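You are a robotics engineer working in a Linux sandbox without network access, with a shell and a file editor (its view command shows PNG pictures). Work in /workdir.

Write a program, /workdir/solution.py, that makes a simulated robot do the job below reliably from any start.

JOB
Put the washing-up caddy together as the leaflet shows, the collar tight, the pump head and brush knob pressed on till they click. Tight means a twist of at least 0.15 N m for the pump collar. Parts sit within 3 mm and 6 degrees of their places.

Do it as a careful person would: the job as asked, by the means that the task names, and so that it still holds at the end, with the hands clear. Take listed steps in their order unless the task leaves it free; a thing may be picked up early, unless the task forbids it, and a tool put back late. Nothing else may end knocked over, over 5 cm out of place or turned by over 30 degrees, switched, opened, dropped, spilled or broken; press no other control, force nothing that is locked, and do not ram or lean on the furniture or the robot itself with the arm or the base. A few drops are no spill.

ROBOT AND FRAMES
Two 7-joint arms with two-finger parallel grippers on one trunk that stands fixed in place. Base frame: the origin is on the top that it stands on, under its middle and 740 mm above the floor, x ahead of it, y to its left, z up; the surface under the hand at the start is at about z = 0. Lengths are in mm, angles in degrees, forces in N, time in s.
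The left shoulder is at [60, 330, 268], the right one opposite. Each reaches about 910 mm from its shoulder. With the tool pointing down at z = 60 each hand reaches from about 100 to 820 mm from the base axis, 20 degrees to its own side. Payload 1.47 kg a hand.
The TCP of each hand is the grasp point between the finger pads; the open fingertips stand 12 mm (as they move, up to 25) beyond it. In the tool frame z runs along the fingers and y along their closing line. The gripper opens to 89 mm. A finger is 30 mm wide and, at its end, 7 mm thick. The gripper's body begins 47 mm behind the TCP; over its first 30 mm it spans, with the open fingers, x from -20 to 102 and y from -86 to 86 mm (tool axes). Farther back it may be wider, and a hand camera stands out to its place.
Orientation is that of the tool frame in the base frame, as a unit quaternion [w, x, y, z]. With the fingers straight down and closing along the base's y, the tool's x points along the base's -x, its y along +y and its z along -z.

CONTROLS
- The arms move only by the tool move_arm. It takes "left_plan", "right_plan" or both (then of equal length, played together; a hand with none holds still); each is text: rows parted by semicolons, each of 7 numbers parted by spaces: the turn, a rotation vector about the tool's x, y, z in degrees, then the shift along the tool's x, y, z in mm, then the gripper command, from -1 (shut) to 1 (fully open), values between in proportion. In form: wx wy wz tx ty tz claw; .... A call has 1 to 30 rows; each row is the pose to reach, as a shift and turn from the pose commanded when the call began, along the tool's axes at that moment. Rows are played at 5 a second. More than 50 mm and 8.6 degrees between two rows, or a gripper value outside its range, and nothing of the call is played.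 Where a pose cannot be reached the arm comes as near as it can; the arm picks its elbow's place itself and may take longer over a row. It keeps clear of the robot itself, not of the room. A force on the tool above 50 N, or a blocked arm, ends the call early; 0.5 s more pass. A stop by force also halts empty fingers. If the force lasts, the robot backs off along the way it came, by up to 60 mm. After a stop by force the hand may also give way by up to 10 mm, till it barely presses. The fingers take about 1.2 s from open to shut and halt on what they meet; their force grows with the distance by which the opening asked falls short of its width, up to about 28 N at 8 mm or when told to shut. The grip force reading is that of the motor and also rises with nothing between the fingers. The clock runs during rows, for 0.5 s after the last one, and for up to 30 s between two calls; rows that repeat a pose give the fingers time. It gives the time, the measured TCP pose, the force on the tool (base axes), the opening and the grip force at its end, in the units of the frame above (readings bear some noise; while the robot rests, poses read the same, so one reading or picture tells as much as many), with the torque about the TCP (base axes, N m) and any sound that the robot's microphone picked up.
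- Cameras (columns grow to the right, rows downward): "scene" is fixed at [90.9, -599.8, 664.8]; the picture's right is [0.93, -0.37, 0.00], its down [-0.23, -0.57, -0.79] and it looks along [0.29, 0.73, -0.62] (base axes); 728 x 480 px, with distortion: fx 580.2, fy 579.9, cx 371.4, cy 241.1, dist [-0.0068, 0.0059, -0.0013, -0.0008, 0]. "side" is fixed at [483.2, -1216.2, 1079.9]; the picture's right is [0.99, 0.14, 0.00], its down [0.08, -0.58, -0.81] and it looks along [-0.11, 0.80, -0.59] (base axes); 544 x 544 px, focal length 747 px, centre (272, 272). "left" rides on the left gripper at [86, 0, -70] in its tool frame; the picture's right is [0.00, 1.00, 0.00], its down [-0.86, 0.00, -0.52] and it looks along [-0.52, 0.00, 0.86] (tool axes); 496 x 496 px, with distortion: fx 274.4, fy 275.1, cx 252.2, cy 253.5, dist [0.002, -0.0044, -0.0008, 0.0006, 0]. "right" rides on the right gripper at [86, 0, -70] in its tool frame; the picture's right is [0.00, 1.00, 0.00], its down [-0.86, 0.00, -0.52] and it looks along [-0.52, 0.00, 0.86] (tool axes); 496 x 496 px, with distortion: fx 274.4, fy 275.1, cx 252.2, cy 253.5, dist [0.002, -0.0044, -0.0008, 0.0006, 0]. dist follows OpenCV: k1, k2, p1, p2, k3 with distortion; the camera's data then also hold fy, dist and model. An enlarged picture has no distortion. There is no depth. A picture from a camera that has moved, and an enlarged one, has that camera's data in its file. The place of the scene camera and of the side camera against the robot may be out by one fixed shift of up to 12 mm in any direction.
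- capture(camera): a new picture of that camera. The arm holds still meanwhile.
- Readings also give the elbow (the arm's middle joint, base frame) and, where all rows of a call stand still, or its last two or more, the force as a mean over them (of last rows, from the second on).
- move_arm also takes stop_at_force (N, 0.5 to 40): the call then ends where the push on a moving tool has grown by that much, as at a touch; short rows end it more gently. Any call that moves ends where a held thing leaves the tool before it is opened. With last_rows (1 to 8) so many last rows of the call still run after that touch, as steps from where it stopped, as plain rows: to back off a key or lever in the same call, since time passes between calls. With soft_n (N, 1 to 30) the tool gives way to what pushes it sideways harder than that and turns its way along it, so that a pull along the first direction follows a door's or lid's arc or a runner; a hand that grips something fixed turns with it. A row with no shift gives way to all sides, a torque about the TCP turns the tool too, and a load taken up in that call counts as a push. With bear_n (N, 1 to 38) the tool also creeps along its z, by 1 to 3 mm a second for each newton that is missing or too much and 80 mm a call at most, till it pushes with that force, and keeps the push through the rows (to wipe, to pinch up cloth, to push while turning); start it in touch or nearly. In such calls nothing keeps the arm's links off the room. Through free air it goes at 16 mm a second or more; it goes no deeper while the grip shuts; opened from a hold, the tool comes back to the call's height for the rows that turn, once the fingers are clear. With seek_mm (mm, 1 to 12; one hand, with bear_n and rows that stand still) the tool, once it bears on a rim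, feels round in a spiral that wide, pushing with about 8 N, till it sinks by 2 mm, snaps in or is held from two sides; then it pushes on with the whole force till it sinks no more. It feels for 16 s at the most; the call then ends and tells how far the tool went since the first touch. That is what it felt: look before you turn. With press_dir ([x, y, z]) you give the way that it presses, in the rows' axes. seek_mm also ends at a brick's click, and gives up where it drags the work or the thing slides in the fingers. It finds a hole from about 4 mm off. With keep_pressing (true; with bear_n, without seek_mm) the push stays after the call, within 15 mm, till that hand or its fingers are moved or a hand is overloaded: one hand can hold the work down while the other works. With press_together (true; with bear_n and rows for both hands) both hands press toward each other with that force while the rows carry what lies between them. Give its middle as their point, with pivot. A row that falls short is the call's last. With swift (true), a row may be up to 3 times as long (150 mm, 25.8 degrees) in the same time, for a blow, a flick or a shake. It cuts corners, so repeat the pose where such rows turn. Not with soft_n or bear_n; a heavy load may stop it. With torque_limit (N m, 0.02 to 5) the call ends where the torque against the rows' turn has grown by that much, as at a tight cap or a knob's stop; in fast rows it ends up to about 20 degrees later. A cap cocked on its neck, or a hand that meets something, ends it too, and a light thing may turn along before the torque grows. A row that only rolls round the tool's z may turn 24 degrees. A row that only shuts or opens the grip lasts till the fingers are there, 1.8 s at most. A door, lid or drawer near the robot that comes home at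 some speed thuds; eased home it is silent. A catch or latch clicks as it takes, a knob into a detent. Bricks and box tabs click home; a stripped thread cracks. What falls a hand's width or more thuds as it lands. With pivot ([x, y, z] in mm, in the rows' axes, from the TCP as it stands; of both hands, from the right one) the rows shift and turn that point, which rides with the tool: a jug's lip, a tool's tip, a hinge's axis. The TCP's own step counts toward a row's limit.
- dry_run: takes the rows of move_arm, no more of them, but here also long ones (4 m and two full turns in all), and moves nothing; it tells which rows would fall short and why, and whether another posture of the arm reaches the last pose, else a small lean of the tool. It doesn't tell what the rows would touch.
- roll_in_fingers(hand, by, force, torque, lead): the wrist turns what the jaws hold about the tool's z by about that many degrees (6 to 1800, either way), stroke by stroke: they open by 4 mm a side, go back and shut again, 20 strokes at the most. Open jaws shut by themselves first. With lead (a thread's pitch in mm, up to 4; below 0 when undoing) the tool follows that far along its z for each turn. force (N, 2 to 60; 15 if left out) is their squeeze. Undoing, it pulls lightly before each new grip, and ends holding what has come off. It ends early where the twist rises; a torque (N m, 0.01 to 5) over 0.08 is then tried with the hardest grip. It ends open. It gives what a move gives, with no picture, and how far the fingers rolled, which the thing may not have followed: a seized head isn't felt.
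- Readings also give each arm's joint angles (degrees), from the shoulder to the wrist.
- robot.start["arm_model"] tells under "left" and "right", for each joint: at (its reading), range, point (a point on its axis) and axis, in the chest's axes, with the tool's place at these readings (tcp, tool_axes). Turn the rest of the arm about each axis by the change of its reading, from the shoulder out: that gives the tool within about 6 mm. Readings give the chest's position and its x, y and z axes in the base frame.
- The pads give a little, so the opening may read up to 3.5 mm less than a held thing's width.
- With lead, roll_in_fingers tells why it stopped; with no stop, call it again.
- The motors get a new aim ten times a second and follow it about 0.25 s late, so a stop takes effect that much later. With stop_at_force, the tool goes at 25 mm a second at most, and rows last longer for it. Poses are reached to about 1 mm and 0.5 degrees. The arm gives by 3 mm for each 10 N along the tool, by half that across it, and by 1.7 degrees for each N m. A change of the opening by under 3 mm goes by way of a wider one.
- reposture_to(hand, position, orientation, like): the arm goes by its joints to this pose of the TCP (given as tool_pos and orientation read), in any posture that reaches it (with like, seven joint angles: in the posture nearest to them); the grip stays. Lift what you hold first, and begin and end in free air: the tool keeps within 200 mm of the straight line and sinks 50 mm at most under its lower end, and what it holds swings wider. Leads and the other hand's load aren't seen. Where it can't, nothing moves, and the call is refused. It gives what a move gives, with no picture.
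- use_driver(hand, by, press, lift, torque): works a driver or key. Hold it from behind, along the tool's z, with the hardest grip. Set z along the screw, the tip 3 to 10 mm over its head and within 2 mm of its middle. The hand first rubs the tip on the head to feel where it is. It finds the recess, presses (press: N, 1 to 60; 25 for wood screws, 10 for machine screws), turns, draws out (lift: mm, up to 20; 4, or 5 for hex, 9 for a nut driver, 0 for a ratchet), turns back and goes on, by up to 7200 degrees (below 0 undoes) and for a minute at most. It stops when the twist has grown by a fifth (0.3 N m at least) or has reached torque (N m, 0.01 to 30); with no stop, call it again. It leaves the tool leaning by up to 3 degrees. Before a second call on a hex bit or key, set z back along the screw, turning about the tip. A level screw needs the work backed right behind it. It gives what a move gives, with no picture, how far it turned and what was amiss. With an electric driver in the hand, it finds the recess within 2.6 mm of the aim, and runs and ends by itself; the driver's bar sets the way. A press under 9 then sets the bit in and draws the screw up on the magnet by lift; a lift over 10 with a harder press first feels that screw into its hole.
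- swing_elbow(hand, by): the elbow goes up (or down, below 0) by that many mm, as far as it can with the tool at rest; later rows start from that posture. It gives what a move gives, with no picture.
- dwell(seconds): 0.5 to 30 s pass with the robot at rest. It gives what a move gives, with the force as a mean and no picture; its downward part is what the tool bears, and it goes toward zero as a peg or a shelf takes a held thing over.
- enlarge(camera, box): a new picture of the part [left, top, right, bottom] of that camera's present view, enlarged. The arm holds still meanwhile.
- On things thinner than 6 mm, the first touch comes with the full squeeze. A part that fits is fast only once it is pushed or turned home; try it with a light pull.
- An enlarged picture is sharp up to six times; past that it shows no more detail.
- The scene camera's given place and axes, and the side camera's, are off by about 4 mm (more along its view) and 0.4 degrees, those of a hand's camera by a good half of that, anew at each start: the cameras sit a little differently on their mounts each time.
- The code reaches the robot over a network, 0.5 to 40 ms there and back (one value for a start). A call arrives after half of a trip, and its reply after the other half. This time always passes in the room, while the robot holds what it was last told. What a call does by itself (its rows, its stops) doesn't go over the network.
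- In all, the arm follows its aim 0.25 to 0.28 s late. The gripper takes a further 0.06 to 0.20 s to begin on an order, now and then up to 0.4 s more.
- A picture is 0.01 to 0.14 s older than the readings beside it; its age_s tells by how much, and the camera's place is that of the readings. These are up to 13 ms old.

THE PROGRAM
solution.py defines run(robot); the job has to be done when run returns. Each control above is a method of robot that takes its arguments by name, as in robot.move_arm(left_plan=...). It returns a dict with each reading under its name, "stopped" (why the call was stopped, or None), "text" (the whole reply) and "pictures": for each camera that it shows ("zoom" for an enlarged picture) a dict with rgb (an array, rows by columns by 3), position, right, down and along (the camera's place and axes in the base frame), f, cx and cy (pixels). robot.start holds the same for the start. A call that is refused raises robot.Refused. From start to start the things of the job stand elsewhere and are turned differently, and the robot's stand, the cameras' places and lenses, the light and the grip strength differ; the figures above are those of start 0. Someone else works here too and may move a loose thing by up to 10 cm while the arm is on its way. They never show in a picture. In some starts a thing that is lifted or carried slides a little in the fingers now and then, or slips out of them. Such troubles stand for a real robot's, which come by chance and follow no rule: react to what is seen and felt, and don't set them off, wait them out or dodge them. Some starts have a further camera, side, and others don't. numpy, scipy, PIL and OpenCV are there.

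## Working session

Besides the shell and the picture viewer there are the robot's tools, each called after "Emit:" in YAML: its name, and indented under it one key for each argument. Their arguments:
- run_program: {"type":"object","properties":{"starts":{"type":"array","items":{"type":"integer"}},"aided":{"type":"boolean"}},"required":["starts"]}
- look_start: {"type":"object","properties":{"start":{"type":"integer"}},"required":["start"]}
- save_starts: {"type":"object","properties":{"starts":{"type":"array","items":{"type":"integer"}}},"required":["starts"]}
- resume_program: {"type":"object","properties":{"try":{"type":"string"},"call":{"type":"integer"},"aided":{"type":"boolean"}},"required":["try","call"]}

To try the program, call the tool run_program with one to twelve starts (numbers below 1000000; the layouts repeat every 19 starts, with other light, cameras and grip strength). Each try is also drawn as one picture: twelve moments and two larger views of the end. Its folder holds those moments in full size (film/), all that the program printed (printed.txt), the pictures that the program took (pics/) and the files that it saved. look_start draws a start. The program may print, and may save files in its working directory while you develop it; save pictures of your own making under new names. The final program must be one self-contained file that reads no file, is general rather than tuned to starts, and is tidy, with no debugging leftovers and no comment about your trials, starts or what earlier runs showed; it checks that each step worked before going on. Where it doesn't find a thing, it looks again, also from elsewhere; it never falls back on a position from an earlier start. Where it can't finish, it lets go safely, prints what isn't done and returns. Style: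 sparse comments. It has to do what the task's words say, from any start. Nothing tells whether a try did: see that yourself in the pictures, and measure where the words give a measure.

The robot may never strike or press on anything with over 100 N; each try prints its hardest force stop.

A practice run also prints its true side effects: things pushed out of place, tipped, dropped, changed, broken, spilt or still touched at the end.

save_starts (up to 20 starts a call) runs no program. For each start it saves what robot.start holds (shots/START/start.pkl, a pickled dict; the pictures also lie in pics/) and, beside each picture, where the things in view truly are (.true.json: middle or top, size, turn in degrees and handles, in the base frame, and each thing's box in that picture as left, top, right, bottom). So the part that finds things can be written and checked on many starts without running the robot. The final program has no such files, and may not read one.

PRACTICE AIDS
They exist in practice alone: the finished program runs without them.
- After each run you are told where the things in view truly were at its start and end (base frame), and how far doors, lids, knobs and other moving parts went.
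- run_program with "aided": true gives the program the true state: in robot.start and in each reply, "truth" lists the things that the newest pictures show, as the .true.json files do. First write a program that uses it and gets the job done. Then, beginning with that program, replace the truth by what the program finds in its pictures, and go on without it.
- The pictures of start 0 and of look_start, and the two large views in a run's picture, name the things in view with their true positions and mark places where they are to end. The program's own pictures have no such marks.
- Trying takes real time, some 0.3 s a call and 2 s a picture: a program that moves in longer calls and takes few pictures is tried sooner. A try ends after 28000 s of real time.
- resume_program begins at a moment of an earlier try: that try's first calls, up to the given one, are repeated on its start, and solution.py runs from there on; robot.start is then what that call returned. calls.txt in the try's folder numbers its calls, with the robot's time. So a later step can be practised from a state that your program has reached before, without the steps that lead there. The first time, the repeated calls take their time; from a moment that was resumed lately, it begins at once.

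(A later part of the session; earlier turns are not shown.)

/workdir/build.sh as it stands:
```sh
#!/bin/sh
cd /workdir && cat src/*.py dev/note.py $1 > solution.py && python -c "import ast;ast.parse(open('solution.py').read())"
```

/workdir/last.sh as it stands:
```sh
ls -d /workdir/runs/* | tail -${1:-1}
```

```bash
cd /workdir; cat src/55_scene.py src/60_arm.py
```

```text
# ---------------------------------------------------------------- what is on the table

TABLE = np.array([[40, -640], [640, 640]])
TOP = box([-400, -900, -200], [1200, 900, 0])
STAND = (rod([0, 0, 0], [-110, 0, 900], 25) + drum(50, 0, 45) + box([-95, -30, 0], [70, 30, 112])
         + box([-400, 730, 0], [1200, 900, 1200]) + box([-400, -900, 0], [1200, -730, 1200]))


def tint_share(tint, views, points, within, others):
    """Of the views that show each point, the share in which the tint is within that distance of it."""
    near = np.zeros((len(views), len(points)), bool)
    for view, row in zip(views, near):
        framed = view.frames(points)
        pixels, depth = view.project(points[framed])
        columns, rows = np.round(pixels).astype(int).T
        row[framed] = view.tinted(tint)[rows, columns] * depth / view.f <= within
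    share = near.any(0).astype(float)
    some = np.flatnonzero(share)
    shown = np.array([view.shows(points[some], others) for view in views])
    share[some] = (shown & near[:, some]).sum(0) / np.maximum(shown.sum(0), 1)
    return share


def spun(thing, ups, step):
    """Orientations with each of the directions up, at all headings that look different."""
    yaw_step = min(30, np.degrees(1.4 * step / thing.mesh.radius))
    turns = []
    for up in unit(ups):
        span = (thing.period or 1) if abs(up[2]) > 0.999 else 360
        turns.append(rot(Z, np.linspace(0, span, int(np.ceil(span / yaw_step)), endpoint=False)) @ align(up, Z))
    return np.concatenate(turns)


def all_ups(thing, step):
    """Directions in the thing's frame, that many degrees apart, less those that look the same."""
    ups = []
    for tilt in np.arange(0, 180.1, step):
        count = int(thing.period * np.sin(np.radians(tilt)) / step) + 1
        ups += list(rot(Z, np.linspace(0, thing.period, count, endpoint=False)) @ rot(Y, tilt) @ Z)
    return ups


def standing(thing, turns):
    """Poses with these orientations, the mark over the origin and the lowest point level with it."""
    low = (turns[:, 2] @ thing.mesh.vertices.T).min(1)
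    return pose(-(turns @ thing.mark) * [1, 1, 0] - low[:, None] * Z, turns)


class Scene:
    def __init__(self):
        self.base, self.leaflet, *self.packings = self.fixtures = make_fixtures()
        self.parts = make_parts(self.base)
        self.cloths = Solids()

    def others(self, thing=None):
        return [other for other in (*self.fixtures, *self.parts)
                if other.sure and other is not thing and (self.base.sure or not getattr(other, 'fitted', False))]

    def solids(self, *but):
        return joined(other.solids.at(other.pose) for other in self.others() if other not in but)

    def ceiling(self, *but):
        """The room that things may take up whose places are not known."""
        unknown = [2 * thing.mesh.radius for thing in (*self.fixtures, *self.parts) if not thing.sure and thing not in but]
        solids = box([0, -900, 0], [900, 900, min(35 + max(unknown), 150)]) if unknown else Solids()
        if self.leaflet.sure:
            return solids + box([self.leaflet.pose[0, 3] + 96, -900, 0], [1200, 900, 1200])
        return solids + box([420, -900, 0], [1200, 900, 280]) + box([630, -900, 0], [1200, 900, 1200])

    def put(self, thing, T):
        """Notes where a thing is; the base takes the fitted parts along."""
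        if thing is self.base:
            for part in self.parts:
                if part.fitted:
                    part.pose = T @ inv(thing.pose) @ part.pose
        thing.pose, thing.sure = T, True

    def fit(self, part, drop):
        seat = self.base.pose @ part.seat
        part.pose, part.fitted = pose([*part.pose[:2, 3], seat[2, 3] - drop], seat[:3, :3]), True

    def seat(self, part):
        """Where a part is to go, given how its parent stands."""
        T = self.base.pose @ part.seat
        if part.parent is not self.base:
            T[:2, 3] = part.parent.pose[:2, 3]
        return T

    def level(self, xy, thing):
        """The height of what a thing would stand on."""
        level = np.zeros(len(xy))
        for support in (self.base, *self.packings):
            if support.sure and isinstance(thing, Part):
                solids = support.solids.at(support.pose)
                for frame, half in zip(solids.frames, solids.half):
                    inside = np.abs(apply(inv(frame), np.c_[xy, level])[:, :2]) < half[:2] + 1
                    level = np.maximum(level, inside.all(1) * (frame[2, 3] + half[2]))
        return level

    def scan(self, thing, views, area, any_way=False):
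        """Scored poses in an area for a thing that rests as it mostly does, or that lies any way; best first."""
        others = self.others(thing)
        step = np.clip(thing.mesh.radius / 14, 3.0, 9.0) * (1.3 if any_way else 1)
        xy = lattice(*[np.arange(low, high, step) for low, high in np.transpose(area)])
        floor = np.c_[xy, self.level(xy, thing)]
        if any_way:
            groups = [(up, (-6, 0, 7)) for up in all_ups(thing, 22.5)]
        else:
            groups = [(up, (sink,)) for up, sink in thing.rests]
        guesses = []
        for up, sinks in groups:
            shapes = standing(thing, spun(thing, [up], step))
            if thing is self.leaflet:
                shapes = shapes[shapes[:, 0, 1] > 0.9]
            spots = np.vstack([floor - sink * Z for sink in sinks])
            if thing.tint:
                spots = spots[tint_share(thing.tint, views, spots + apply(shapes[0], thing.mark)[2] * Z, 7, others) > 0.6]
            tiles = np.floor((spots[:, :2] - area[0]) / (40 * step)) @ [1, 1000]
            for tile in np.unique(tiles):
                some = spots[tiles == tile]
                guesses += peaks(match(thing, views, shapes, some, step, others), shapes, some)
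        taken = self.solids(thing, self.base, *self.packings)
        guesses = sorted(guesses, key=lambda guess: -guess[0])[:600]
        if guesses:
            free = thing.solids.at(np.array([T for _, T in guesses])).clearance(taken, 0) > -6
            guesses = list(itertools.compress(guesses, free))
        return best_fits(thing, views, others, guesses, FREE if any_way else RESTING, step, 9)

    def find_cloths(self, views):
        """Boxes round the garments, in two layers."""
        step, self.cloths = 8, Solids()
        axes = [np.arange(low, high, step) for low, high in ((0, 700), (-800, 800))]
        for tint, (z, top) in itertools.product(CLOTHS, ((12, 30), (42, 72))):
            points = lattice(*axes, [z])
            filled = tint_share(tint, views, points, 2, self.others()).reshape(len(axes[0]), -1) > 0.8
            labels, count = ndimage.label(ndimage.binary_opening(filled))
            for label in range(1, count + 1):
                cells = points[labels.ravel() == label]
                if len(cells) > 20:
                    frame = turn(Z, heading(np.linalg.svd(cells - cells.mean(0), full_matrices=False)[2][0]))
                    cells = apply(inv(frame), cells)
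                    for piece in np.array_split(cells[np.argsort(cells[:, 0])], 3):
                        self.cloths += box([*piece.min(0)[:2] - 3, 0], [*piece.max(0)[:2] + 3, top], 8).at(frame)


# ---------------------------------------------------------------- arms

MARGIN = 14.0
JOINT_EFFORT = np.array([1, 1, 1, 1, 0.7, 0.7, 0.4])
JOINT_REACH = np.radians([650, 650, 450, 550, 300, 300, 140])


class Trouble(Exception):
    """A step that did not work; the part is looked for and taken up anew."""


class Arm:
    def __init__(self, rig, hand):
        self.rig, self.hand = rig, hand
        start = rig.reading
        self.chain = Chain(start['arm_model'][hand], pose(start['chest position'], np.transpose(start['chest axes'])))
        self.links = link_solids(self.chain)
        self.column = (drum(64, 0, 14) + drum(50, 0, 300)).at(pose(self.chain.shoulder * [1, 1, 0]))
        self.side = np.sign(self.chain.shoulder[1])
        self.asked = self.width
        self.part = self.grasp = self.held_width = self.table_colour = None
        self.lens = start['pictures'][hand]
        self.pixels = len(self.lens['rgb'])
        self.mount, self.offset = np.eye(4), np.eye(4)
        postures = self.chain.postures(pose([320, 500 * self.side, 380], rot(Z, -60 * self.side) @ DOWN))
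        self.home = postures[np.argmin(self.strain(postures))]

    def read(self, name):
        return np.array(self.rig.reading[f'{self.hand}_{name}'], float)

    @property
    def tool(self):
        return pose(self.read('tool_pos'), Rotation.from_quat(np.roll(self.read('orientation'), -1)).as_matrix())

    @property
    def joints(self):
        return self.read('joint angles')

    @property
    def width(self):
        return float(self.read('width'))

    @property
    def other(self):
        return next(arm for arm in self.rig.arms if arm is not self)

    def load(self):
        """The hand with what it holds, in the tool frame."""
        return hand_solids(self.width) + (self.part.solids.at(self.grasp) if self.part else Solids())

    def body(self, q=None, load=None):
        links = self.chain.links(self.joints if q is None else q)
        hand = (self.load() if load is None else load).at(links[6] @ self.chain.tool)
        return hand + joined(solids.at(links[i]) for i, solids in self.links.items())

    def blinds(self):
        return self.body(load=Solids()) + hand_solids(self.width).at(self.tool) + self.column

    def clearance(self, q, obstacles, load=None):
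        """How far the arm keeps from the obstacles; from itself, any gap counts as ample."""
        load = self.load() if load is None else load
        links = self.chain.links(q)
        tool = links[6] @ self.chain.tool
        own = [load.at(inv(links[i]) @ tool).clearance(self.links[i], 1) for i in (1, 3, 4)]
        wrist = self.links[4].at(links[4]) + self.links[5].at(links[5])
        own.append(wrist.at(inv(links[1])).clearance(self.links[1], 1))
        free = np.minimum(self.body(q, load).clearance(obstacles), (load.at(tool) + wrist).clearance(self.column))
        return np.where(np.min(own, 0) > 0, free, -1)

    def strain(self, q):
        """How awkward postures are: near a joint's end, twisted, or with the elbow low."""
        elbow = apply(self.chain.links(q)[2], [self.chain.elbow])[..., 0, :]
        return (3 * np.maximum(25 - self.chain.margin(q), 0) + 0.25 * np.abs(q[..., 2]) + 0.1 * np.abs(q[..., 4])
                + 0.2 * (565 - elbow[..., 2]) + 0.3 * np.maximum(np.abs(q[..., 0]) - 90, 0))

    def effort(self, q):
        return length((q - self.joints) * JOINT_EFFORT)

    def bother(self, T):
        """A quick guess at how awkward a tool pose is."""
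        outward = unit((T[:3, 3] - self.chain.shoulder) * [1, 1, 0])
        return 0.15 * angle(T[:3, 0], -outward) + 0.1 * angle(T[:3, 2], outward - 2 * Z)

    def posture(self, T, obstacles, load=None, margin=MARGIN, then=()):
        """The easiest free posture for T, from which the tool can go straight on to other poses; and its cost."""
        postures = self.chain.postures(T)
        postures = postures[self.chain.margin(postures) > 6]
        if not len(postures):
            return None, np.inf
        cost = self.strain(postures) + 0.25 * self.effort(postures)
        order = np.argsort(cost)
        for some in (order[:4], order[4::4]):
            if len(some):
                good = self.clearance(postures[some], obstacles, load) >= margin
                for further in then:
                    q = self.chain.follow(postures[some], further)
                    good &= (self.chain.margin(q) > 5) & (np.abs(q - postures[some]).max(1) < 50)
                    good &= self.clearance(q, obstacles, Solids()) >= MARGIN
                if good.any():
                    return postures[some[good][0]], cost[some[good][0]]
        return None, np.inf

    def route(self, goal, obstacles):
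        """Postures to go through, in straight lines of the joints, on a short free way to the goal."""
        ends = np.array([self.joints, goal])
        room = np.minimum(self.clearance(ends, obstacles) - 1.5, MARGIN)
        tools = self.chain.forward(ends)
        lifts = [[up * Z - back * T[:3, 2] for T in tools]
                 for up, back in ((25, 0), (50, 0), (85, 0), (130, 0), (200, 0), (300, 0), (0, 50), (60, 110))]
        if room.min() < MARGIN:
            lifts += [2 * [rot(Z, a) @ [35, 0, 25]] for a in range(0, 360, 45)]
        lifted = self.chain.follow(np.tile(ends, (len(lifts), 1)), shifted(tools, np.array(lifts)).reshape(-1, 4, 4))
        known = np.vstack([lifted, self.home])
        random = np.random.default_rng(0)
        blends = random.uniform(size=(60, 7))
        extra = random.choice(known, 60) * blends + random.choice(known, 60) * (1 - blends)
        extra = np.vstack([known, extra + random.normal(0, 12, extra.shape)])
        extra = extra[(self.chain.margin(extra) > 4) & (self.clearance(extra, obstacles) >= MARGIN)]
        nodes = np.vstack([ends, extra])
        cost = length((nodes[:, None] - nodes) * JOINT_EFFORT) + 6
        checked = set()
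        for _ in range(250):
            distance, before = dijkstra(cost, indices=1, return_predecessors=True)
            if distance[0] > 1e5:
                break
            way = [0]
            while way[-1] != 1:
                way.append(before[way[-1]])
            for i, j in set(zip(way, way[1:])) - checked:
                travel = np.abs(nodes[j] - nodes[i]) @ JOINT_REACH
                share = np.linspace(0, 1, int(travel / 18) + 2)
                needed = np.minimum(room[0] + 0.1 * travel * share if i == 0 else MARGIN,
                                    room[1] + 0.1 * travel * (1 - share) if j == 1 else MARGIN)
                q = nodes[i] + share[:, None] * (nodes[j] - nodes[i])
                if (self.clearance(q, obstacles) < np.minimum(needed, MARGIN)).any():
                    cost[i, j] = cost[j, i] = 1e6
                    break
                checked.add((i, j))
            else:
                return nodes[way]
        return None

    def travel(self, goal, T=None):
        """Go to a posture, ending exactly at T if that is given. Tells whether it got there."""
        way = self.route(goal, self.rig.obstacles(self))
        if way is None:
            return False
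        stops = [a + share * (b - a) for a, b in zip(way, way[1:])
                 for share in np.linspace(0, 1, int(np.max(np.abs(b - a) * JOINT_EFFORT) / 45) + 2)[1:]]
        for q in stops:
            pose_there = T if q is stops[-1] and T is not None else self.chain.forward(q)
            try:
                reply = self.call('reposture_to', hand=self.hand, position=pose_there[:3, 3].tolist(), like=q.tolist(),
                                  orientation=np.roll(Rotation.from_matrix(pose_there[:3, :3]).as_quat(), 1).tolist())
            except self.rig.robot.Refused as refusal:
                note('refused', self.hand, q.round(), refusal)
                return False
            if reply['stopped']:
                raise Trouble(f'the {self.hand} arm was stopped on its way: {reply["stopped"]}')
            if np.abs(self.joints - q).max() > 20:
                note('posture', self.hand, q.round(), self.joints)
                return False
        return True

    def park(self):
        if self.effort(self.home) > 12 and not self.travel(self.home):
            raise Trouble(f'the {self.hand} arm finds no way back')

    def call(self, control, **arguments):
        reply = self.rig.call(control, **arguments)
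        self.rig.check_holds()
        return reply

    def play(self, rows, **options):
        claw = np.clip(self.asked / 44.5 - 1, -1, 1)
        plan = '; '.join(' '.join(f'{x:.3f}' for x in (*row, claw)) for row in rows)
        return self.call('move_arm', **{f'{self.hand}_plan': plan}, **options)

    def move(self, T, step=15.0, **options):
        """Go straight to T in rows of that length."""
        change = inv(self.tool) @ T
        whole = np.concatenate([rotvec(change[:3, :3]), change[:3, 3]])
        count = int(max(length(whole[3:]) / step, length(whole[:3]) / min(step / 2, 8))) + 1
        return self.play(np.linspace(0, whole, min(count, 30) + 1)[1:], **options)

    def go(self, T, step=15.0, **options):
        reply = self.move(T, step, **options)
        if gap(self.tool, T)[0] > 6:
            raise Trouble(f'the {self.hand} hand stopped short: {reply["stopped"]}')

    def settle(self, T, within=0.4):
        for _ in range(4):
            off, turned = gap(self.tool, T)
            if off < within and turned < within / 2:
                break
            self.move(T, 4)

    def grip(self, opening):
        self.asked = opening
        self.play([np.zeros(6)])

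    def let_go(self, opening):
        """Open the fingers; gives the part that they held."""
        part, self.part = self.part, None
        part.pose = self.tool @ self.grasp
        self.grip(opening)
        return part

    def enlarge(self, low, high):
        reply = self.rig.call('enlarge', camera=self.hand, box=[int(round(x)) for x in (*low, *high)])
        return View(reply['pictures']['zoom'], self, self.blinds() + self.other.blinds() + STAND)

    def picture(self, centre, size):
        """A picture of a region of that size."""
        seen = apply(inv(self.tool @ CAMERA), centre)
        scale = self.lens['f'] / max(seen[2], 1)
        half = np.clip(size / 2 * scale, self.pixels / 12, self.pixels / 2)
        middle = np.clip(seen[:2] * scale + [self.lens['cx'], self.lens['cy']], half, self.pixels - half)
        return self.enlarge(middle - half, middle + half)

    def panorama(self):
        """Two pictures that cover the view down to the fingers."""
        return [self.enlarge(self.pixels * np.array([left, 0]), self.pixels * np.array([left + 0.6, 0.6]))
                for left in (0, 0.4)]
```

```bash
cd /workdir; cat src/65_plan.py src/70_rig.py
```

```text
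# ---------------------------------------------------------------- choosing grasps

Grasp = collections.namedtuple('Grasp', 'tool width cost')
Reach = collections.namedtuple('Reach', 'arm grasp opening before posture cost')
STANDOFF, HOVER = 70.0, 14.0


def backed(T, by):
    """Tool poses drawn back along the fingers."""
    return T @ pose(-np.multiply.outer(by, Z))


@functools.lru_cache(None)
def grasps(part):
    """Ways to hold a part, best first, as the tool's pose in the part's frame; twins are left out."""
    found = []
    for rank, (width, a, b, closings) in enumerate(part.holds):
        line, tip, turns = np.linspace(a, b, 25), tip_reach(width), []
        for y in closings:
            z = unit(y[2] * y - Z + 1e-6 * X)
            turns.append(np.transpose([cross(y, z), y, z]) @ rot(Y, np.arange(-165, 181, 15)))
        places = lattice([0, -6, 6, -11, 11], [0], tip - np.array([-1, 1, 2.5, 4, 5.5, 7, 10, 14, 18]))
        tools = (pose(line[12], np.concatenate(turns))[:, None] @ pose(-places)).reshape(-1, 4, 4)
        touch = apply(inv(tools), line)
        on_pad = (np.abs(touch[..., 0]) < 14) & (touch[..., 2] < tip - 0.5) & (touch[..., 2] > tip - 32)
        span = length(line[0] - line[-1])
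        overlap = on_pad.mean(1) * span
        side, _, height = (touch * on_pad[..., None]).sum(1).T / np.maximum(on_pad.sum(1), 1)
        cost = (15 * rank + 0.7 * angle(tools[:, :3, 2], -Z) + 40 * np.maximum(1 - overlap / min(span, 20), 0)
                + 1.5 * np.abs(side) + 4 * np.maximum(7 - (tip - height), 0) + 0.3 * np.maximum(tip - height - 12, 0))
        good = np.flatnonzero((overlap > 5) & (tip - height > 2))
        good = good[finger_solids(round(width + 1.6)).at(backed(tools[good], -0.8)).clearance(part.solids, 1) > 0]
        good = good[palm_solids(round(width)).at(tools[good]).clearance(part.solids, 4) > 3]
        found += [Grasp(tools[k], width, cost[k]) for k in good]
    return sorted(found, key=lambda grasp: grasp.cost)


def way_in(tools, opening, obstacles):
    """The clearance of the open hand as it comes to each of these poses along its fingers."""
    way = backed(tools[:, None], np.array([0, 8, 20, 35, 50, STANDOFF]))
    return hand_solids(opening).at(way).clearance(obstacles, 10).min(1)


def way_out(load, T, obstacles, ways=(Z,)):
    """The nearest pose at which the load is well clear, on the straight way from T that scrapes least."""
    distances, ends = np.arange(0, 220, 10), []
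    for way in ways:
        poses = shifted(T, distances[:, None] * way)
        room = load.at(poses).clearance(obstacles, MARGIN + 4)
        end = np.argmax(room >= room.max() - 1)
        scraping = np.maximum(min(room[0], 2) - room[:end + 1], 0).sum()
        ends.append((distances[end] + 20 * scraping - 10 * room[end], poses[end]))
    return min(ends, key=lambda end: end[0])[1]


class Planner:
    """Finds ways to take a part up, to pass it from hand to hand and to set it down."""

    def __init__(self, rig, part, goals):
        self.arms, self.part, self.goals = rig.arms, part, goals
        self.things = TOP + STAND + rig.scene.solids(part) + joined(arm.column for arm in self.arms)
        self.cloths = rig.scene.cloths
        self.room = {arm: rig.obstacles(arm, parked=True, but=[part]) for arm in self.arms}

    def tools_at(self, places, grasp, upmost, margin):
        """The tool's poses for a grasp of the part at these places, where the shut hand has room."""
        tools = places @ grasp.tool
        tools = tools[tools[:, 2, 2] < upmost]
        return tools[hand_solids(grasp.width).at(tools).clearance(self.things, margin + 1) > margin]

    def taking(self, grasp):
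        return self.tools_at(self.part.pose @ self.part.twins, grasp, -0.25, 1.2)

    def leaving(self, grasp):
        return self.tools_at(self.goals, grasp, 0.3, 2.0)

    def picks(self, grasp, arms):
        """The best way for each arm to take the part where it lies."""
        tools = self.taking(grasp)
        lying = self.part.solids.at(self.part.pose)
        options = []
        for play in (14, 7):
            opening = min(grasp.width + play, 89)
            free = tools[way_in(tools, opening, self.things + lying) > 1.2]
            over = hand_solids(opening).at(shifted(free, 7 * Z))
            costs = (14 - play + 4 * (8 - over.clearance(self.things, 8)) + np.minimum(40, 4 * (5 - over.clearance(self.cloths, 5)))
                     + 0.2 * angle(free[:, :3, 2], -Z))
            options += [(cost, T, opening) for cost, T in zip(costs, free)]
        found = []
        for arm in arms:
            reaches = []
            for cost, T, opening in sorted(options, key=lambda option: option[0] + arm.bother(option[1])):
                before = backed(T, STANDOFF)
                q, strain = arm.posture(before, self.room[arm] + lying, hand_solids(opening), then=[T, shifted(T, 45 * Z)])
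                if q is not None:
                    held = Grasp(inv(self.part.pose) @ T, grasp.width, grasp.cost)
                    reaches.append(Reach(arm, held, opening, before, q, cost + 0.4 * strain))
                    if len(reaches) == 3:
                        break
            found += sorted(reaches, key=lambda reach: reach.cost)[:1]
        return found

    def placing(self, arm, grasp):
        """The best way for an arm to bring the part, held so, to one of the goals."""
        tools = self.leaving(grasp)
        opening = min(grasp.width + 10, 89)
        down = hand_solids(grasp.width).at(shifted(tools[:, None], np.arange(0, self.part.entry + 30, 10)[:, None] * Z))
        room = np.minimum(way_in(tools, opening, self.things), down.clearance(self.things, 10).min(1))
        load = hand_solids(grasp.width) + self.part.solids.at(inv(grasp.tool))
        reaches = []
        for cost, T in sorted(zip(5 * np.maximum(7 - room[room > 2], 0), tools[room > 2]),
                              key=lambda option: option[0] + arm.bother(option[1])):
            before = way_out(load, shifted(T, (self.part.entry + HOVER) * Z), self.things + self.cloths)
            q, strain = arm.posture(before, self.room[arm], load, then=[T, backed(T, STANDOFF)])
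            if q is not None:
                reaches.append(Reach(arm, Grasp(T, grasp.width, grasp.cost), opening, before, q, cost + 0.4 * strain))
                if len(reaches) == 3:
                    break
        return min(reaches, key=lambda reach: reach.cost, default=None)

    def direct(self):
        """The best pick from which the same hand can go on to the goal."""
        best, least = None, np.inf
        for grasp in grasps(self.part):
            if grasp.cost + 50 > least:
                break
            if len(self.taking(grasp)) and len(self.leaving(grasp)):
                for pick in self.picks(grasp, self.arms):
                    placing = self.placing(pick.arm, grasp)
                    if placing and grasp.cost + pick.cost + placing.cost < least:
                        best, least = pick, grasp.cost + pick.cost + placing.cost
        return best

    def seconds(self):
        """Plain grasps that leave room at the goal, each with all its twins."""
        plain = [grasp for grasp in grasps(self.part) if grasp.cost < 125 and grasp.tool[2, 2] < 0.1]
        plain = [grasp for grasp in plain if round(angle(grasp.tool[:3, 2], -Z)) % 30 == 0 and len(self.leaving(grasp))]
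        return [(grasp, self.part.twins[::1 if self.part.period else 2] @ grasp.tool) for grasp in plain]

    def partners(self, held, most=np.inf):
        """Grasps for a second hand that keep clear of the one that holds the part, best first."""
        fingers = finger_solids(round(held.width)).at(held.tool)
        holder = hand_solids(held.width).at(held.tool)
        leaving = hand_solids(held.width + 14).at(backed(held.tool, np.arange(0, 60, 12)))
        for start in range(0, len(self.seconds), 40):
            some = self.seconds[start:start + 40]
            clear = {width: finger_solids(round(width)).at(np.array([tools for _, tools in some])).clearance(fingers, 3) > 1.8
                     for width in {grasp.width for grasp, _ in some}}
            for k, (grasp, tools) in enumerate(some):
                if grasp.cost > most:
                    return
                tools, opening = tools[clear[grasp.width][k]], min(grasp.width + 14, 89)
                if len(tools):
                    tools = tools[way_in(tools, opening, holder) > 1.8]
                    tools = tools[leaving.at(inv(tools)[:, None]).clearance(hand_solids(grasp.width), 3).min(1) > 1.8]
                    for T in tools[np.argsort(-hand_solids(opening).at(backed(tools, 5)).clearance(holder))][:2]:
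                        yield grasp._replace(tool=T)

    def indirect(self):
        """The best pick after which the part can be passed to the other hand."""
        best, least, firsts = None, 260, []
        for grasp in sorted(grasps(self.part), key=self.firmness):
            if self.firmness(grasp) + 15 > least:
                break
            tools = self.taking(grasp)
            if len(tools):
                lean = self.firmness(grasp) + 0.5 * angle(tools[:, :3, 2], -Z).min()
                firsts.append((lean, grasp))
        for lean, grasp in sorted(firsts, key=lambda first: first[0]):
            if lean + 40 > least:
                break
            partner = next(self.partners(grasp, least - lean - 20), None)
            for pick in self.picks(grasp, self.arms) if partner else ():
                cost = lean + pick.cost + partner.cost
                if cost < least and self.placing(pick.arm.other, partner):
                    best, least = pick, cost
        return best

    @staticmethod
    def firmness(grasp):
        return grasp.cost - 0.7 * angle(grasp.tool[:3, 2], -Z)

    def meeting(self, giver, held):
        """Where the hands can meet: the giver's posture there, and the way of the other hand to the part."""
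        taker, load = giver.other, giver.load()
        for partner in itertools.islice((grasp for grasp in self.partners(held) if self.placing(taker, grasp)), 6):
            a, b = held.tool[:3, 2], partner.tool[:3, 2]
            across = unit(a - b)
            under = unit(cross(cross(across, a + b - 0.01 * held.tool[:3, 0]), across))
            upright = np.array([-giver.side * Y, -Z, giver.side * X]).T @ np.array([across, under, cross(across, under)])
            opening, meetings = min(partner.width + 14, 89), []
            for z, x, yaw, roll in itertools.product((190, 250, 320), (300, 230), (0, 25, -25), (0, 45, -45, 90, -90, 135, -135, 180)):
                R = rot(Z, yaw) @ rot(Y, roll) @ upright
                T = pose([x, 0, z] - R @ self.part.mesh.middle, R)
                giving, taking = T @ held.tool, T @ partner.tool
                q, strain = giver.posture(giving, self.room[giver], load, then=[backed(giving, 60)])
                if q is not None:
                    before = backed(taking, STANDOFF)
                    p, more = taker.posture(before, self.room[taker] + giver.body(q), hand_solids(opening), then=[taking])
                    if p is not None:
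                        meetings.append((q, Reach(taker, partner, opening, before, p, strain + more + 0.3 * z)))
                        if len(meetings) == 4:
                            break
            if meetings:
                return min(meetings, key=lambda meeting: meeting[1].cost)
        return None, None


# ---------------------------------------------------------------- looking for things

SEEN, PLAIN = 0.36, 0.48
SURVEYS = ([(320, 500, -60), (290, 260, -10), (360, 20, 20)],
           [(430, 440, 0), (250, 430, -120), (300, 150, -90), (250, 60, -170), (440, 150, -30)])


class Lost(Exception):
    """A thing that the job needs is nowhere to be seen."""


def square(centre, half):
    return np.array([centre[:2] - half, centre[:2] + half])


def outer_points(thing, T):
    vertices = thing.mesh.vertices
    return apply(T, vertices[np.linspace(0, len(vertices) - 1, 40).astype(int)])


class Rig:
    """The robot, and what it knows of the table."""

    def __init__(self, robot):
        self.robot, self.reading, self.scene = robot, robot.start, Scene()
        self.arms = [Arm(self, hand) for hand in HANDS]

    def call(self, control, **arguments):
        reply = getattr(self.robot, control)(**arguments)
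        if 'left_tool_pos' in reply:
            self.reading = reply
        return reply

    def check_holds(self):
        for arm in self.arms:
            if arm.part and arm.width < arm.held_width / 2:
                part, arm.part = arm.part, None
                part.pose = arm.tool @ arm.grasp
                raise Trouble(f'the {part.name} slipped out of the fingers')

    def obstacles(self, arm, parked=False, but=()):
        but = [*but, *(each.part for each in self.arms)]
        return (TOP + STAND + self.scene.solids(*but) + self.scene.cloths + self.scene.ceiling(*but)
                + arm.other.column + arm.other.body(arm.other.home if parked else None))

    def free_arms(self, point):
        return sorted((arm for arm in self.arms if not arm.part), key=lambda arm: -arm.side * point[1])

    def look(self, arm, points, targets, apart=(), elevation=55, distance=200):
        """Brings a camera to where it sees the points, from another side than the given places do."""
        centre, obstacles = (points.min(0) + points.max(0)) / 2, self.obstacles(arm)
        blinds = arm.other.blinds() + arm.column + STAND + self.scene.solids(*targets) + self.scene.cloths
        tools, costs = [], []
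        for azimuth, high in itertools.product(range(0, 360, 20), (25, 35, 45, 57, 70, 82)):
            R = rot(Z, azimuth + 180) @ DOWN @ rot(Y, high - 70)
            out = rot(Z, azimuth) @ rot(Y, -high) @ X
            cost = (250 * blinds.hides(centre + distance * out, points).mean() + abs(high - elevation)
                    + sum(2.5 * max(65 - angle(out, eye - centre), 0) for eye in apart))
            for further in (0, 60, 130):
                T = pose(centre + (distance + further) * out - R @ CAMERA[:3, 3], R)
                tools.append(T)
                costs.append(cost + 0.2 * further + 0.04 * length(T[:3, 3] - arm.tool[:3, 3]) + 0.5 * arm.bother(T))
        free = arm.load().at(np.array(tools)).clearance(obstacles, MARGIN + 1) > MARGIN
        options = []
        for k in filter(free.__getitem__, np.argsort(costs)):
            if len(options) >= 3 and costs[k] + 15 > min(option[0] for option in options):
                break
            q, strain = arm.posture(tools[k], obstacles)
            if q is not None:
                options.append((costs[k] + 0.25 * strain, q))
        return any(arm.travel(q) for _, q in sorted(options, key=lambda option: option[0])[:4])

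    def inspect(self, points, size, targets, count=2, arms=None, **where):
        """Pictures of the points from different sides."""
        centre, views = (points.min(0) + points.max(0)) / 2, []
        for arm in arms or self.free_arms(centre):
            if not arm.other.part:
                arm.other.park()
            while len(views) < count and self.look(arm, points, targets, [view.eye for view in views], **where):
                views.append(arm.picture(centre, size))
            if len(views) == count:
                break
        return views

    def survey(self, places):
        views = []
        for arm in self.free_arms(Y):
            if not arm.other.part:
                arm.other.park()
            for x, y, yaw in places:
                q, _ = arm.posture(pose([x, y * arm.side, 385], rot(Z, yaw * arm.side) @ DOWN), self.obstacles(arm))
                if q is not None and arm.travel(q):
                    views += arm.panorama()
            if arm.table_colour is None:
                colours = [view.colours()[::8, ::8].reshape(-1, 3) for view in views if view.arm is arm]
                arm.table_colour = np.median(np.vstack(colours), 0)
        return views

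    def confirm(self, thing, T):
        """Takes a close look at a place, and notes how the thing lies if it is there."""
        scene, size = self.scene, 2 * thing.mesh.radius + 50
        views = self.inspect(outer_points(thing, T), size, [thing], distance=max(200, size))
        area = square(apply(T, thing.mark), 16)
        fits = scene.scan(thing, views, area)
        if isinstance(thing, Part):
            loose = [refine(thing, T, views, scene.others(thing)) for _, T in fits[:2]]
            loose = [(agreement(thing, T, views, scene.others(thing)), T) for T in loose]
            fits += [(score - 0.04, T) for score, T in loose + scene.scan(thing, views, area, any_way=True)]
        score, T = max(fits, key=lambda fit: fit[0], default=(0, None))
        note('confirm', thing, score, T, views=views)
        if score > SEEN:
            scene.put(thing, T)
        return thing.sure

    def search(self, thing, views, area, trust=np.inf):
        """Looks for a thing in these pictures, and goes to see the likeliest places unless one scores over trust."""
        tried = []
        for any_way in (False, True)[:1 + isinstance(thing, Part)]:
            fits = self.scene.scan(thing, views, area, any_way)
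            for score, T in fits:
                middle = apply(T, thing.mesh.middle)
                if score < 0.25 or len(tried) >= 2 + 2 * any_way:
                    break
                if all(length(middle - other) > 20 for other in tried):
                    tried.append(middle)
                    note('search', thing, score, T)
                    if score > trust and not any_way:
                        self.scene.put(thing, T)
                    if thing.sure or self.confirm(thing, T):
                        return True
        return False

    def locate(self, thing):
        """Finds a thing anew: near where it last was, else on the whole table."""
        thing.sure = False
        if thing.pose is not None:
            centre = thing.middle * [1, 1, 0] + 20 * Z
            around = centre + lattice(steps(90, 45), steps(90, 45), [20])
            views = self.inspect(around, 330 + thing.mesh.radius, [], elevation=75, distance=300)
            if self.search(thing, views, square(centre, 150)):
                return
        if not any(self.search(thing, self.survey(places), TABLE) for places in SURVEYS[::-1]):
            raise Lost(f'the {thing.name} is not to be found')

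    def calibrate(self, survey):
        base = self.scene.base
        for _ in range(3):
            views = [view for view in survey if view.frames(outer_points(base, base.pose)).mean() > 0.7]
            for arm in self.arms:
                views += self.inspect(outer_points(base, base.pose), 260, [base], 3, [arm], distance=230)
            miss = calibrate(self.arms, base, views, self.scene.others(base))
            note('calibrated', base, miss, base.pose, views=views)
            if miss < 0.5:
                return
            survey = []
            self.locate(base)
        raise Lost('the pictures of the base do not agree')

    def take_stock(self):
        """Finds everything on the table."""
        scene = self.scene
        for arm in self.arms:
            arm.move(shifted(arm.tool, max(370 - arm.tool[2, 3], 0) * Z), 30)
            arm.grip(89)
        views = self.survey(SURVEYS[0])
        for thing in (scene.leaflet, scene.base, *scene.packings, *scene.parts):
            areas = [TABLE]
            if thing is scene.leaflet:
                areas = [TABLE * [0, 0.6] + [[420, 0], [720, 0]]]
            elif thing in scene.parts[4:]:
                areas.insert(0, square(scene.packings[1].middle, 130))
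            if not any(self.search(thing, views, area, PLAIN) for area in areas):
                self.locate(thing)
            if thing is scene.base:
                self.calibrate(views)
        scene.find_cloths(views)
```

```bash
cd /workdir; cat src/80_job.py; cat dev/env.py dev/t12.py dev/last.sh dev/mont.py
```

```text
# ---------------------------------------------------------------- the job

class Job(Rig):
    def planner(self, part):
        return Planner(self, part, self.scene.seat(part) @ part.twins)

    @staticmethod
    def held(arm):
        return Grasp(inv(arm.grasp), arm.held_width, 0)

    def come_near(self, reach):
        if not reach.arm.part:
            reach.arm.grip(reach.opening)
        if not reach.arm.travel(reach.posture, reach.before):
            raise Trouble(f'the {reach.arm.hand} arm finds no way to its work')

    def close_on(self, reach, T):
        """Brings the open fingers round the part, which is at T, and shuts them."""
        arm, tool = reach.arm, T @ reach.grasp.tool
        arm.go(backed(tool, 32), 12)
        arm.go(backed(tool, 4), 5, stop_at_force=6)
        arm.go(tool, 2, stop_at_force=6)
        if gap(arm.tool, tool)[0] > 2:
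            raise Trouble('the fingers met something on their way')
        arm.grip(0)
        if abs(arm.width - reach.grasp.width) > min(4, reach.grasp.width / 2):
            arm.grip(reach.opening)
            raise Trouble('the fingers did not close on the part')

    def take(self, part, reach):
        """Takes hold of a part that lies still, after a last look at it."""
        arm, planned = reach.arm, part.pose
        arm.other.park()
        self.come_near(reach)
        view = arm.picture(part.middle, 2 * part.mesh.radius + 30)
        score, T = track(part, planned, [view], self.scene.others(part), lattice(steps(5, 1.25), steps(5, 1.25), [0]), 1.25,
                         about(part.middle, rot(Z, steps(6, 3))), RESTING)
        note('take', part, score, T, views=[view])
        part.sure = False
        if score < SEEN:
            raise Trouble(f'the {part.name} is not where it was')
        part.pose = part.nearest_twin(T, planned)
        off, turned = gap(part.pose @ reach.grasp.tool, planned @ reach.grasp.tool)
        if off > 3 or turned > 5:
            part.sure = True
            raise Trouble(f'the {part.name} lies differently')
        self.close_on(reach, part.pose)

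    @staticmethod
    def hold(arm, part, T):
        grasp = inv(arm.tool) @ T
        arm.part, arm.grasp, arm.held_width = part, grasp, arm.width

    def pick(self, part):
        planner = self.planner(part)
        reach = planner.direct() or planner.indirect()
        if not reach:
            part.sure = False
            raise Trouble(f'there is no way to grasp the {part.name}')
        note('pick', part, reach.grasp.cost, reach.before, reach=reach)
        self.take(part, reach)
        arm = reach.arm
        self.hold(arm, part, part.pose)
        arm.go(way_out(arm.load(), shifted(arm.tool, 25 * Z), planner.things + planner.cloths), 6)

    def measure_grasp(self, arm, views):
        """Finds how the part sits in the fingers now."""
        part, tool, others = arm.part, arm.tool, self.scene.others()
        expected, pads = tool @ arm.grasp, apply(tool, (tip_reach(arm.width) - 8) * Z)
        for slide, step, swings, rolls in ((3, 1.0, steps(6, 3), [0]), (16, 2.0, steps(42, 6), steps(20, 10))):
            turns = about(pads, (rot(tool[:3, 1], swings)[:, None] @ rot(tool[:3, 2], rolls)).reshape(-1, 3, 3))
            offsets = lattice(steps(slide, step), steps(2, step), steps(slide, step)) @ tool[:3, :3].T
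            score, T = track(part, expected, views, others, offsets, step, turns)
            if score > PLAIN:
                break
        note('in hand', part, score, T, views=views, was=expected)
        if score > SEEN:
            arm.grasp = inv(tool) @ part.nearest_twin(T, expected)
        return score > SEEN

    def hand_over(self, giver):
        part, taker = giver.part, giver.other
        taker.park()
        posture, reach = self.planner(part).meeting(giver, self.held(giver))
        if not reach or not giver.travel(posture):
            return False
        note('hand over', part, reach.grasp.cost, reach.before, reach=reach)
        planned = giver.grasp
        self.come_near(reach)
        middle = apply(giver.tool @ planned, part.mesh.middle)
        if not self.measure_grasp(giver, [arm.picture(middle, 2 * part.mesh.radius + 40) for arm in self.arms]):
            return False
        off, turned = gap(planned @ reach.grasp.tool, giver.grasp @ reach.grasp.tool)
        if off > 3 or turned > 4:
            raise Trouble(f'the {part.name} has shifted in the fingers')
        self.close_on(reach, giver.tool @ giver.grasp)
        giver.let_go(min(giver.held_width + 14, 89))
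        self.hold(taker, part, part.pose)
        giver.go(backed(giver.tool, 60), 8)
        return True

    def put_down(self, arm):
        """Lays what the hand holds on a free spot of the table."""
        part, load = arm.part, arm.load()
        if not arm.other.part:
            arm.other.park()
        spots = lattice(np.arange(180, 500, 30), steps(480, 30), [0])
        spots = spots[drum(part.mesh.radius + 30, 1, 100).at(pose(spots)).clearance(self.scene.solids() + self.scene.cloths) > 0]
        spots = spots[np.argsort(length(spots - [300, 200 * arm.side, 0]))[:6]]
        down = rot(Z, np.arange(0, 360, 45)) @ DOWN
        depth = max(tip_reach(arm.width), apply(arm.grasp, part.mesh.vertices)[:, 2].max())
        goals = pose(spots[:, None] + (depth + 5) * Z, down).reshape(-1, 4, 4) @ arm.grasp
        reach = Planner(self, part, goals).placing(arm, self.held(arm))
        if not reach:
            raise Trouble(f'there is no room to put the {part.name} down')
        self.come_near(reach)
        arm.move(shifted(reach.grasp.tool, -12 * Z), 5, stop_at_force=4)
        arm.let_go(min(arm.held_width + 20, 89))
        arm.go(backed(arm.tool, STANDOFF), 10)

    def watch(self, arm, part, lift):
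        """Pictures from both hands of a part that is that far over its seat, and of what is under it."""
        middle = apply(self.scene.seat(part), (part.entry + lift) / 2 * Z)
        size = max(2 * part.mesh.radius + 40, part.entry + lift + 50, 110 * (part.parent is self.scene.base))
        return [each.picture(middle + 0.3 * part.mesh.middle[2] * Z, size) for each in (arm, arm.other)]

    def aim(self, arm):
        """Measures the part in the hand and what it goes into; gives the tool's pose with the part in its seat."""
        part, scene = arm.part, self.scene
        parent, views = part.parent, self.watch(arm, part, part.entry + HOVER)
        part.pose, part.sure = arm.tool @ arm.grasp, True
        score, T = track(parent, parent.pose, views, scene.others(parent), lattice(steps(4, 1), steps(4, 1), [0]), 1.0,
                         stiffness=RESTING)
        part.sure = False
        note('parent', parent, score, T, views=views, was=parent.pose)
        if score < SEEN:
            scene.base.sure = False
            raise Trouble(f'the {parent.name} is not where it was')
        scene.put(parent, parent.nearest_twin(T, parent.pose))
        if self.measure_grasp(arm, views):
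            return part.nearest_twin(scene.seat(part), arm.tool @ arm.grasp) @ inv(arm.grasp)
        return None

    def insert(self, arm, tool, feel):
        """Lowers the held part into its seat and pushes it home. Tells whether it went in."""
        part = arm.part
        mouth = shifted(tool, (part.snug + 2) * Z)
        arm.settle(shifted(tool, (part.entry + 5) * Z), 1.0)
        if not arm.move(mouth, 3, stop_at_force=5)['stopped']:
            arm.settle(mouth, 0.25)
            arm.move(shifted(tool, -3 * Z), 2 if part.snug < 50 else 3, stop_at_force=5)
        short = lambda: arm.tool[2, 3] - tool[2, 3]
        note('lowered', part, short(), arm.tool, was=tool)
        if feel and short() > max(part.snug - 3, 2):
            arm.play(np.zeros((3, 6)), bear_n=10, seek_mm=3, press_dir=(-arm.tool[2, :3]).tolist())
            arm.move(shifted(arm.tool, -(short() + 3) * Z), 3, stop_at_force=5)
            note('felt', part, short(), arm.tool, was=tool)
        if part.name != 'collar' and short() < part.snug + (1 if part.clicks else -3):
            reply = arm.move(shifted(arm.tool, -(short() + 9) * Z), 2, stop_at_force=22 if part.clicks else 12)
            note('pushed', part, short(), arm.tool, was=tool)
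        return short() < 2

    def place(self, arm, reach):
        part, helper = arm.part, arm.other
        helper.park()
        helper.grip(89)
        self.come_near(reach)
        tool = reach.grasp.tool
        for attempt in range(3):
            arm.move(shifted(tool, (part.entry + HOVER) * Z), 6, stop_at_force=6)
            if attempt == 0:
                seat = self.scene.seat(part)
                points = np.vstack([outer_points(part, shifted(seat, lift * Z)) for lift in (part.entry, part.entry + HOVER)])
                points = points[points[:, 2] < seat[2, 3] + part.entry + HOVER + 25]
                if not self.look(helper, points, [part.parent], [apply(arm.tool, CAMERA[:3, 3])], elevation=33):
                    raise Trouble(f'the {helper.hand} hand finds no place to watch from')
            planned, tool = tool, self.aim(arm)
            if tool is None:
                self.withdraw(arm)
                return self.put_down(arm)
            if np.greater(gap(tool, planned), (4, 4)).any():
                raise Trouble(f'the {part.name} has shifted in the fingers')
            if self.insert(arm, tool, feel=attempt > 0):
                arm.let_go(reach.opening)
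                arm.go(backed(arm.tool, STANDOFF), 8)
                return self.verify(part, self.watch(arm, part, 0))
        raise Trouble(f'the {part.name} does not go in')

    def verify(self, part, views):
        """Notes whether the part is where it was just left."""
        score, T = track(part, part.pose, views, self.scene.others(part), lattice(*3 * [steps(3, 1)]), 1.0)
        note('verify', part, score, T, views=views, was=self.scene.seat(part))
        if score < SEEN:
            raise Trouble(f'the {part.name} is not in its seat')
        self.scene.put(part, T)

    def tighten(self, collar):
        planner = self.planner(collar)
        upright = (grasp for grasp in grasps(collar) if grasp.tool[2, 2] < -0.999 and length(grasp.tool[:2, 3]) < 0.1
                   and grasp.tool[2, 3] - tip_reach(grasp.width) > 2.5)
        collar.pose = pose(collar.pose[:3, 3])
        reach = min(planner.picks(next(upright), self.arms), key=lambda reach: reach.cost, default=None)
        if not reach:
            raise Trouble('neither hand reaches the collar')
        self.take(collar, reach)
        arm, start = reach.arm, reach.arm.tool[2, 3]
        for _ in range(3):
            reply = arm.call('roll_in_fingers', hand=arm.hand, by=720, force=15, torque=TIGHT, lead=3)
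            note('rolled', collar, start - arm.tool[2, 3], arm.tool, text=reply['stopped'])
            if reply['stopped']:
                break
        collar.pose = shifted(collar.pose, (arm.tool[2, 3] - start) * Z)
        arm.grip(reach.opening + 6)
        arm.go(backed(arm.tool, STANDOFF), 10)
        self.verify(collar, self.inspect(outer_points(collar, collar.pose), 80, [collar], arms=[arm], elevation=35))
        self.tight = 'torque' in str(reply['stopped'])

    def withdraw(self, arm):
        obstacles = self.obstacles(arm)
        if arm.load().at(arm.tool).clearance(obstacles) < MARGIN:
            ways = (Z,) if arm.part else (-arm.tool[:3, 2], Z)
            arm.move(way_out(arm.load(), arm.tool, obstacles, ways), 8)

    def is_seated(self, part, drop=0.0):
        seat = shifted(self.scene.base.pose @ part.seat, -drop * Z)
        off, turned = gap(part.nearest_twin(part.pose, seat), seat)
        return off < 2.6 and turned < 4.5 and (not part.clicks or part.pose[2, 3] - seat[2, 3] < 1.5)

    def advance(self, part):
        """Does the next thing that brings a part toward its seat."""
        scene = self.scene
        arm = next((arm for arm in self.arms if arm.part is part), None)
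        if not scene.base.sure:
            self.locate(scene.base)
        elif arm:
            reach = self.planner(part).placing(arm, self.held(arm))
            if reach:
                self.place(arm, reach)
            elif not self.hand_over(arm):
                self.withdraw(arm.other)
                self.put_down(arm)
        elif not part.sure:
            self.locate(part)
        elif part.name != 'collar' and self.is_seated(part):
            scene.fit(part, 0)
        elif part.name == 'collar' and self.tight and self.is_seated(part, THREAD):
            scene.fit(part, THREAD)
        elif part.name == 'collar' and any(self.is_seated(part, drop) for drop in (0, 3, 6, THREAD)):
            self.tighten(part)
        else:
            self.pick(part)

    def persist(self, action, done, tries):
        for _ in range(tries):
            if done():
                return True
            try:
                action()
            except (Trouble, self.robot.Refused) as trouble:
                print(f'Trying again: {trouble}')
                self.recover()
        return done()

    def recover(self):
        for arm in sorted(2 * self.arms, key=lambda arm: arm.part is not None):
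            try:
                self.withdraw(arm)
            except (Trouble, self.robot.Refused) as trouble:
                print(f'While drawing back: {trouble}')

    def assemble(self):
        self.tight = False
        self.take_stock()
        for part in self.scene.parts:
            if not self.persist(lambda: self.advance(part), lambda: part.fitted, 24):
                return

    def finish(self):
        self.recover()
        for arm in self.arms:
            self.persist(lambda: self.put_down(arm), lambda: not arm.part, 2)
        for arm in self.arms:
            self.persist(arm.park, lambda: arm.effort(arm.home) <= 12, 2)


TIGHT = 0.25


def run(robot):
    job = Job(robot)
    try:
        job.assemble()
    except (Lost, Trouble, robot.Refused) as reason:
        print(f'Stopping: {reason}')
    job.finish()
    missing = [part.name for part in job.scene.parts if not part.fitted]
    print(f'Not done: {", ".join(missing)}' if missing else 'The caddy is put together.')
import sys,json,glob,pickle,time,os
sys.path.insert(0,'/workdir')
for f in sorted(glob.glob('/workdir/src/[1-5]*.py')): exec(compile(open(f).read(),f,'exec'))
from mont import mont
exec(open('/workdir/dev/truths.py').read().split("if __name__")[0])
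np.set_printoptions(precision=2,suppress=True,linewidth=170)
NAMES={'base':'caddy base','leaflet':'leaflet','pump packing':'pump packing','rail packing':'rail packing','bottle':'square soap bottle','pump':'soap pump','collar':'pump collar','pump head':'pump head','grate':'sponge grate','brush head':'brush head','knob':'brush knob','rail':'cloth rail'}
class FakeArm:
    def __init__(s): s.mount=np.eye(4);s.offset=np.eye(4);s.table_colour=None
def survey(n):
    LOG,start=pickle.load(open(f'/workdir/runs/016_start{n}/log.pkl','rb'))
    arms={h:FakeArm() for h in HANDS}
    V=[View(l['pic'],arms[l['hand']],joined((drum(64,0,14)+drum(50,0,300)).at(pose([60,y,0])) for y in(330,-330))) for l in LOG]
    for h,a in arms.items(): a.table_colour=np.median(np.concatenate([v.colours()[::8,::8].reshape(-1,3) for v in V if v.arm is a]),0)
    return V
def draw(v,thing,T,im=None,col=(255,0,255),others=(),sc=1):
    if im is None: im=cv2.resize(v.rgb,None,fx=sc,fy=sc,interpolation=cv2.INTER_CUBIC)
    P,D=v.contour(thing,T,int(500),others)
    for x,y in (v.project(apply(T,P))[0]+0.5)*sc-0.5: cv2.circle(im,(int(x*16),int(y*16)),7,col,-1,cv2.LINE_AA,4)
    return im
# offline planner test on true layouts
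exec(open('/workdir/dev/env.py').read())
for f in sorted(glob.glob('/workdir/src/[6-8]*.py')): exec(compile(open(f).read(),f,'exec'))
def note(*a,**k): pass
def true_pose(th,t):
    c=np.array(t['centre'],float);R=rot(Z,t['yaw'])
    if t['tilt']==180: R=R@rot(X,180)
    return pose(c-R@th.mesh.middle,R)
def offline(n):
    class R: start=pickle.load(open(f'/workdir/shots/{n%19}/start.pkl','rb'))
    job=Job(R);S=job.scene;t=truth(n%19)
    for a in job.arms: setq(job,a,a.home)
    for th in (*S.fixtures,*S.parts):
        if NAMES[th.name] in t: S.put(th,true_pose(th,t[NAMES[th.name]]))
    if os.path.exists(f'/workdir/runs/016_start{n}'):
        V=survey(n);S.find_cloths(V)
        for th in S.parts:
            tr=t.get(NAMES[th.name])
            if tr and tr['tilt'] not in(0,1,180):
                th.sure=False;f=S.scan(th,V,square(np.array(tr['centre']),15),any_way=tr['tilt']!=90)[0];S.put(th,f[1]);print('  ',th.name,'tilt',angle(f[1][:3,2],Z),f[0])
    return job
def setq(job,a,q):
    T=a.chain.forward(q);job.reading=dict(job.reading);job.reading[a.hand+'_joint angles']=q;job.reading[a.hand+'_tool_pos']=T[:3,3];job.reading[a.hand+'_orientation']=np.roll(Rotation.from_matrix(T[:3,:3]).as_quat(),1)
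def show(r): return f'{r.arm.hand[0]} w{r.grasp.width} o{r.opening:.0f} g{r.grasp.cost:.0f} c{r.cost:.0f} z{r.before[:3,2]}' if r else None
if __name__=='__main__':
  for n in map(int,sys.argv[1:]):
    job=offline(n);S=job.scene;print('start',n)
    for part in S.parts:
        if not part.sure: continue
        t0=time.time();P=job.planner(part);r=P.direct();s='direct'
        if not r: r=P.indirect();s='INDIRECT'
        s=f'  {part.name:10s} {len(grasps(part))} {s} {show(r)} tcp{r.grasp.tool[:3,3] if r else None}'
        if r:
            a=r.arm;job.reading[a.hand+'_width']=r.grasp.width;a.part=part;a.grasp=inv(r.grasp.tool);a.held_width=r.grasp.width;part.sure=False
            pl=P.placing(a,job.held(a))
            if pl: s+=f' | {show(pl)}'
            else:
                q,m=P.meeting(a,job.held(a));s+=f'\n       meet {show(m)} '+(f'{m.before[:3,3]} tcp{m.grasp.tool[:3,3]}' if m else '')
            a.part=None;job.reading[a.hand+'_width']=89
        part.pose=S.seat(part);part.sure=True;S.fit(part,THREAD*(part.name=='collar'))
        print(s,f'{time.time()-t0:.1f}s')
import sys
from PIL import Image, ImageDraw
def mont(files,out,cols=3,size=None,label=True):
    ims=[Image.open(f).convert('RGB') if isinstance(f,str) else Image.fromarray(f) for f in files]
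    if size: ims=[i.resize((size,int(i.height*size/i.width)),Image.LANCZOS) for i in ims]
    w=max(i.width for i in ims);h=max(i.height for i in ims)
    rows=(len(ims)+cols-1)//cols
    M=Image.new('RGB',(w*cols,h*rows))
    for k,i in enumerate(ims):
        if label and isinstance(files[k],str):
            ImageDraw.Draw(i).text((3,3),files[k][-36:],fill=(255,255,0))
        M.paste(i,(w*(k%cols),h*(k//cols)))
    M.save(out)
if __name__=='__main__':
    mont(sys.argv[4:],sys.argv[1],int(sys.argv[2]),int(sys.argv[3]))cat: dev/last.sh: No such file or directory
```

```bash
cd /workdir; ./build.sh; cat last.sh 2>/dev/null; ls; ls runs | tail -5
```

```text
ls -d /workdir/runs/* | tail -${1:-1}
build.sh
dev
last.sh
mont.py
pics
runs
shots
solution.py
src
start0
v
016_start30
016_start31
016_start35
016_start37
017_start2
```

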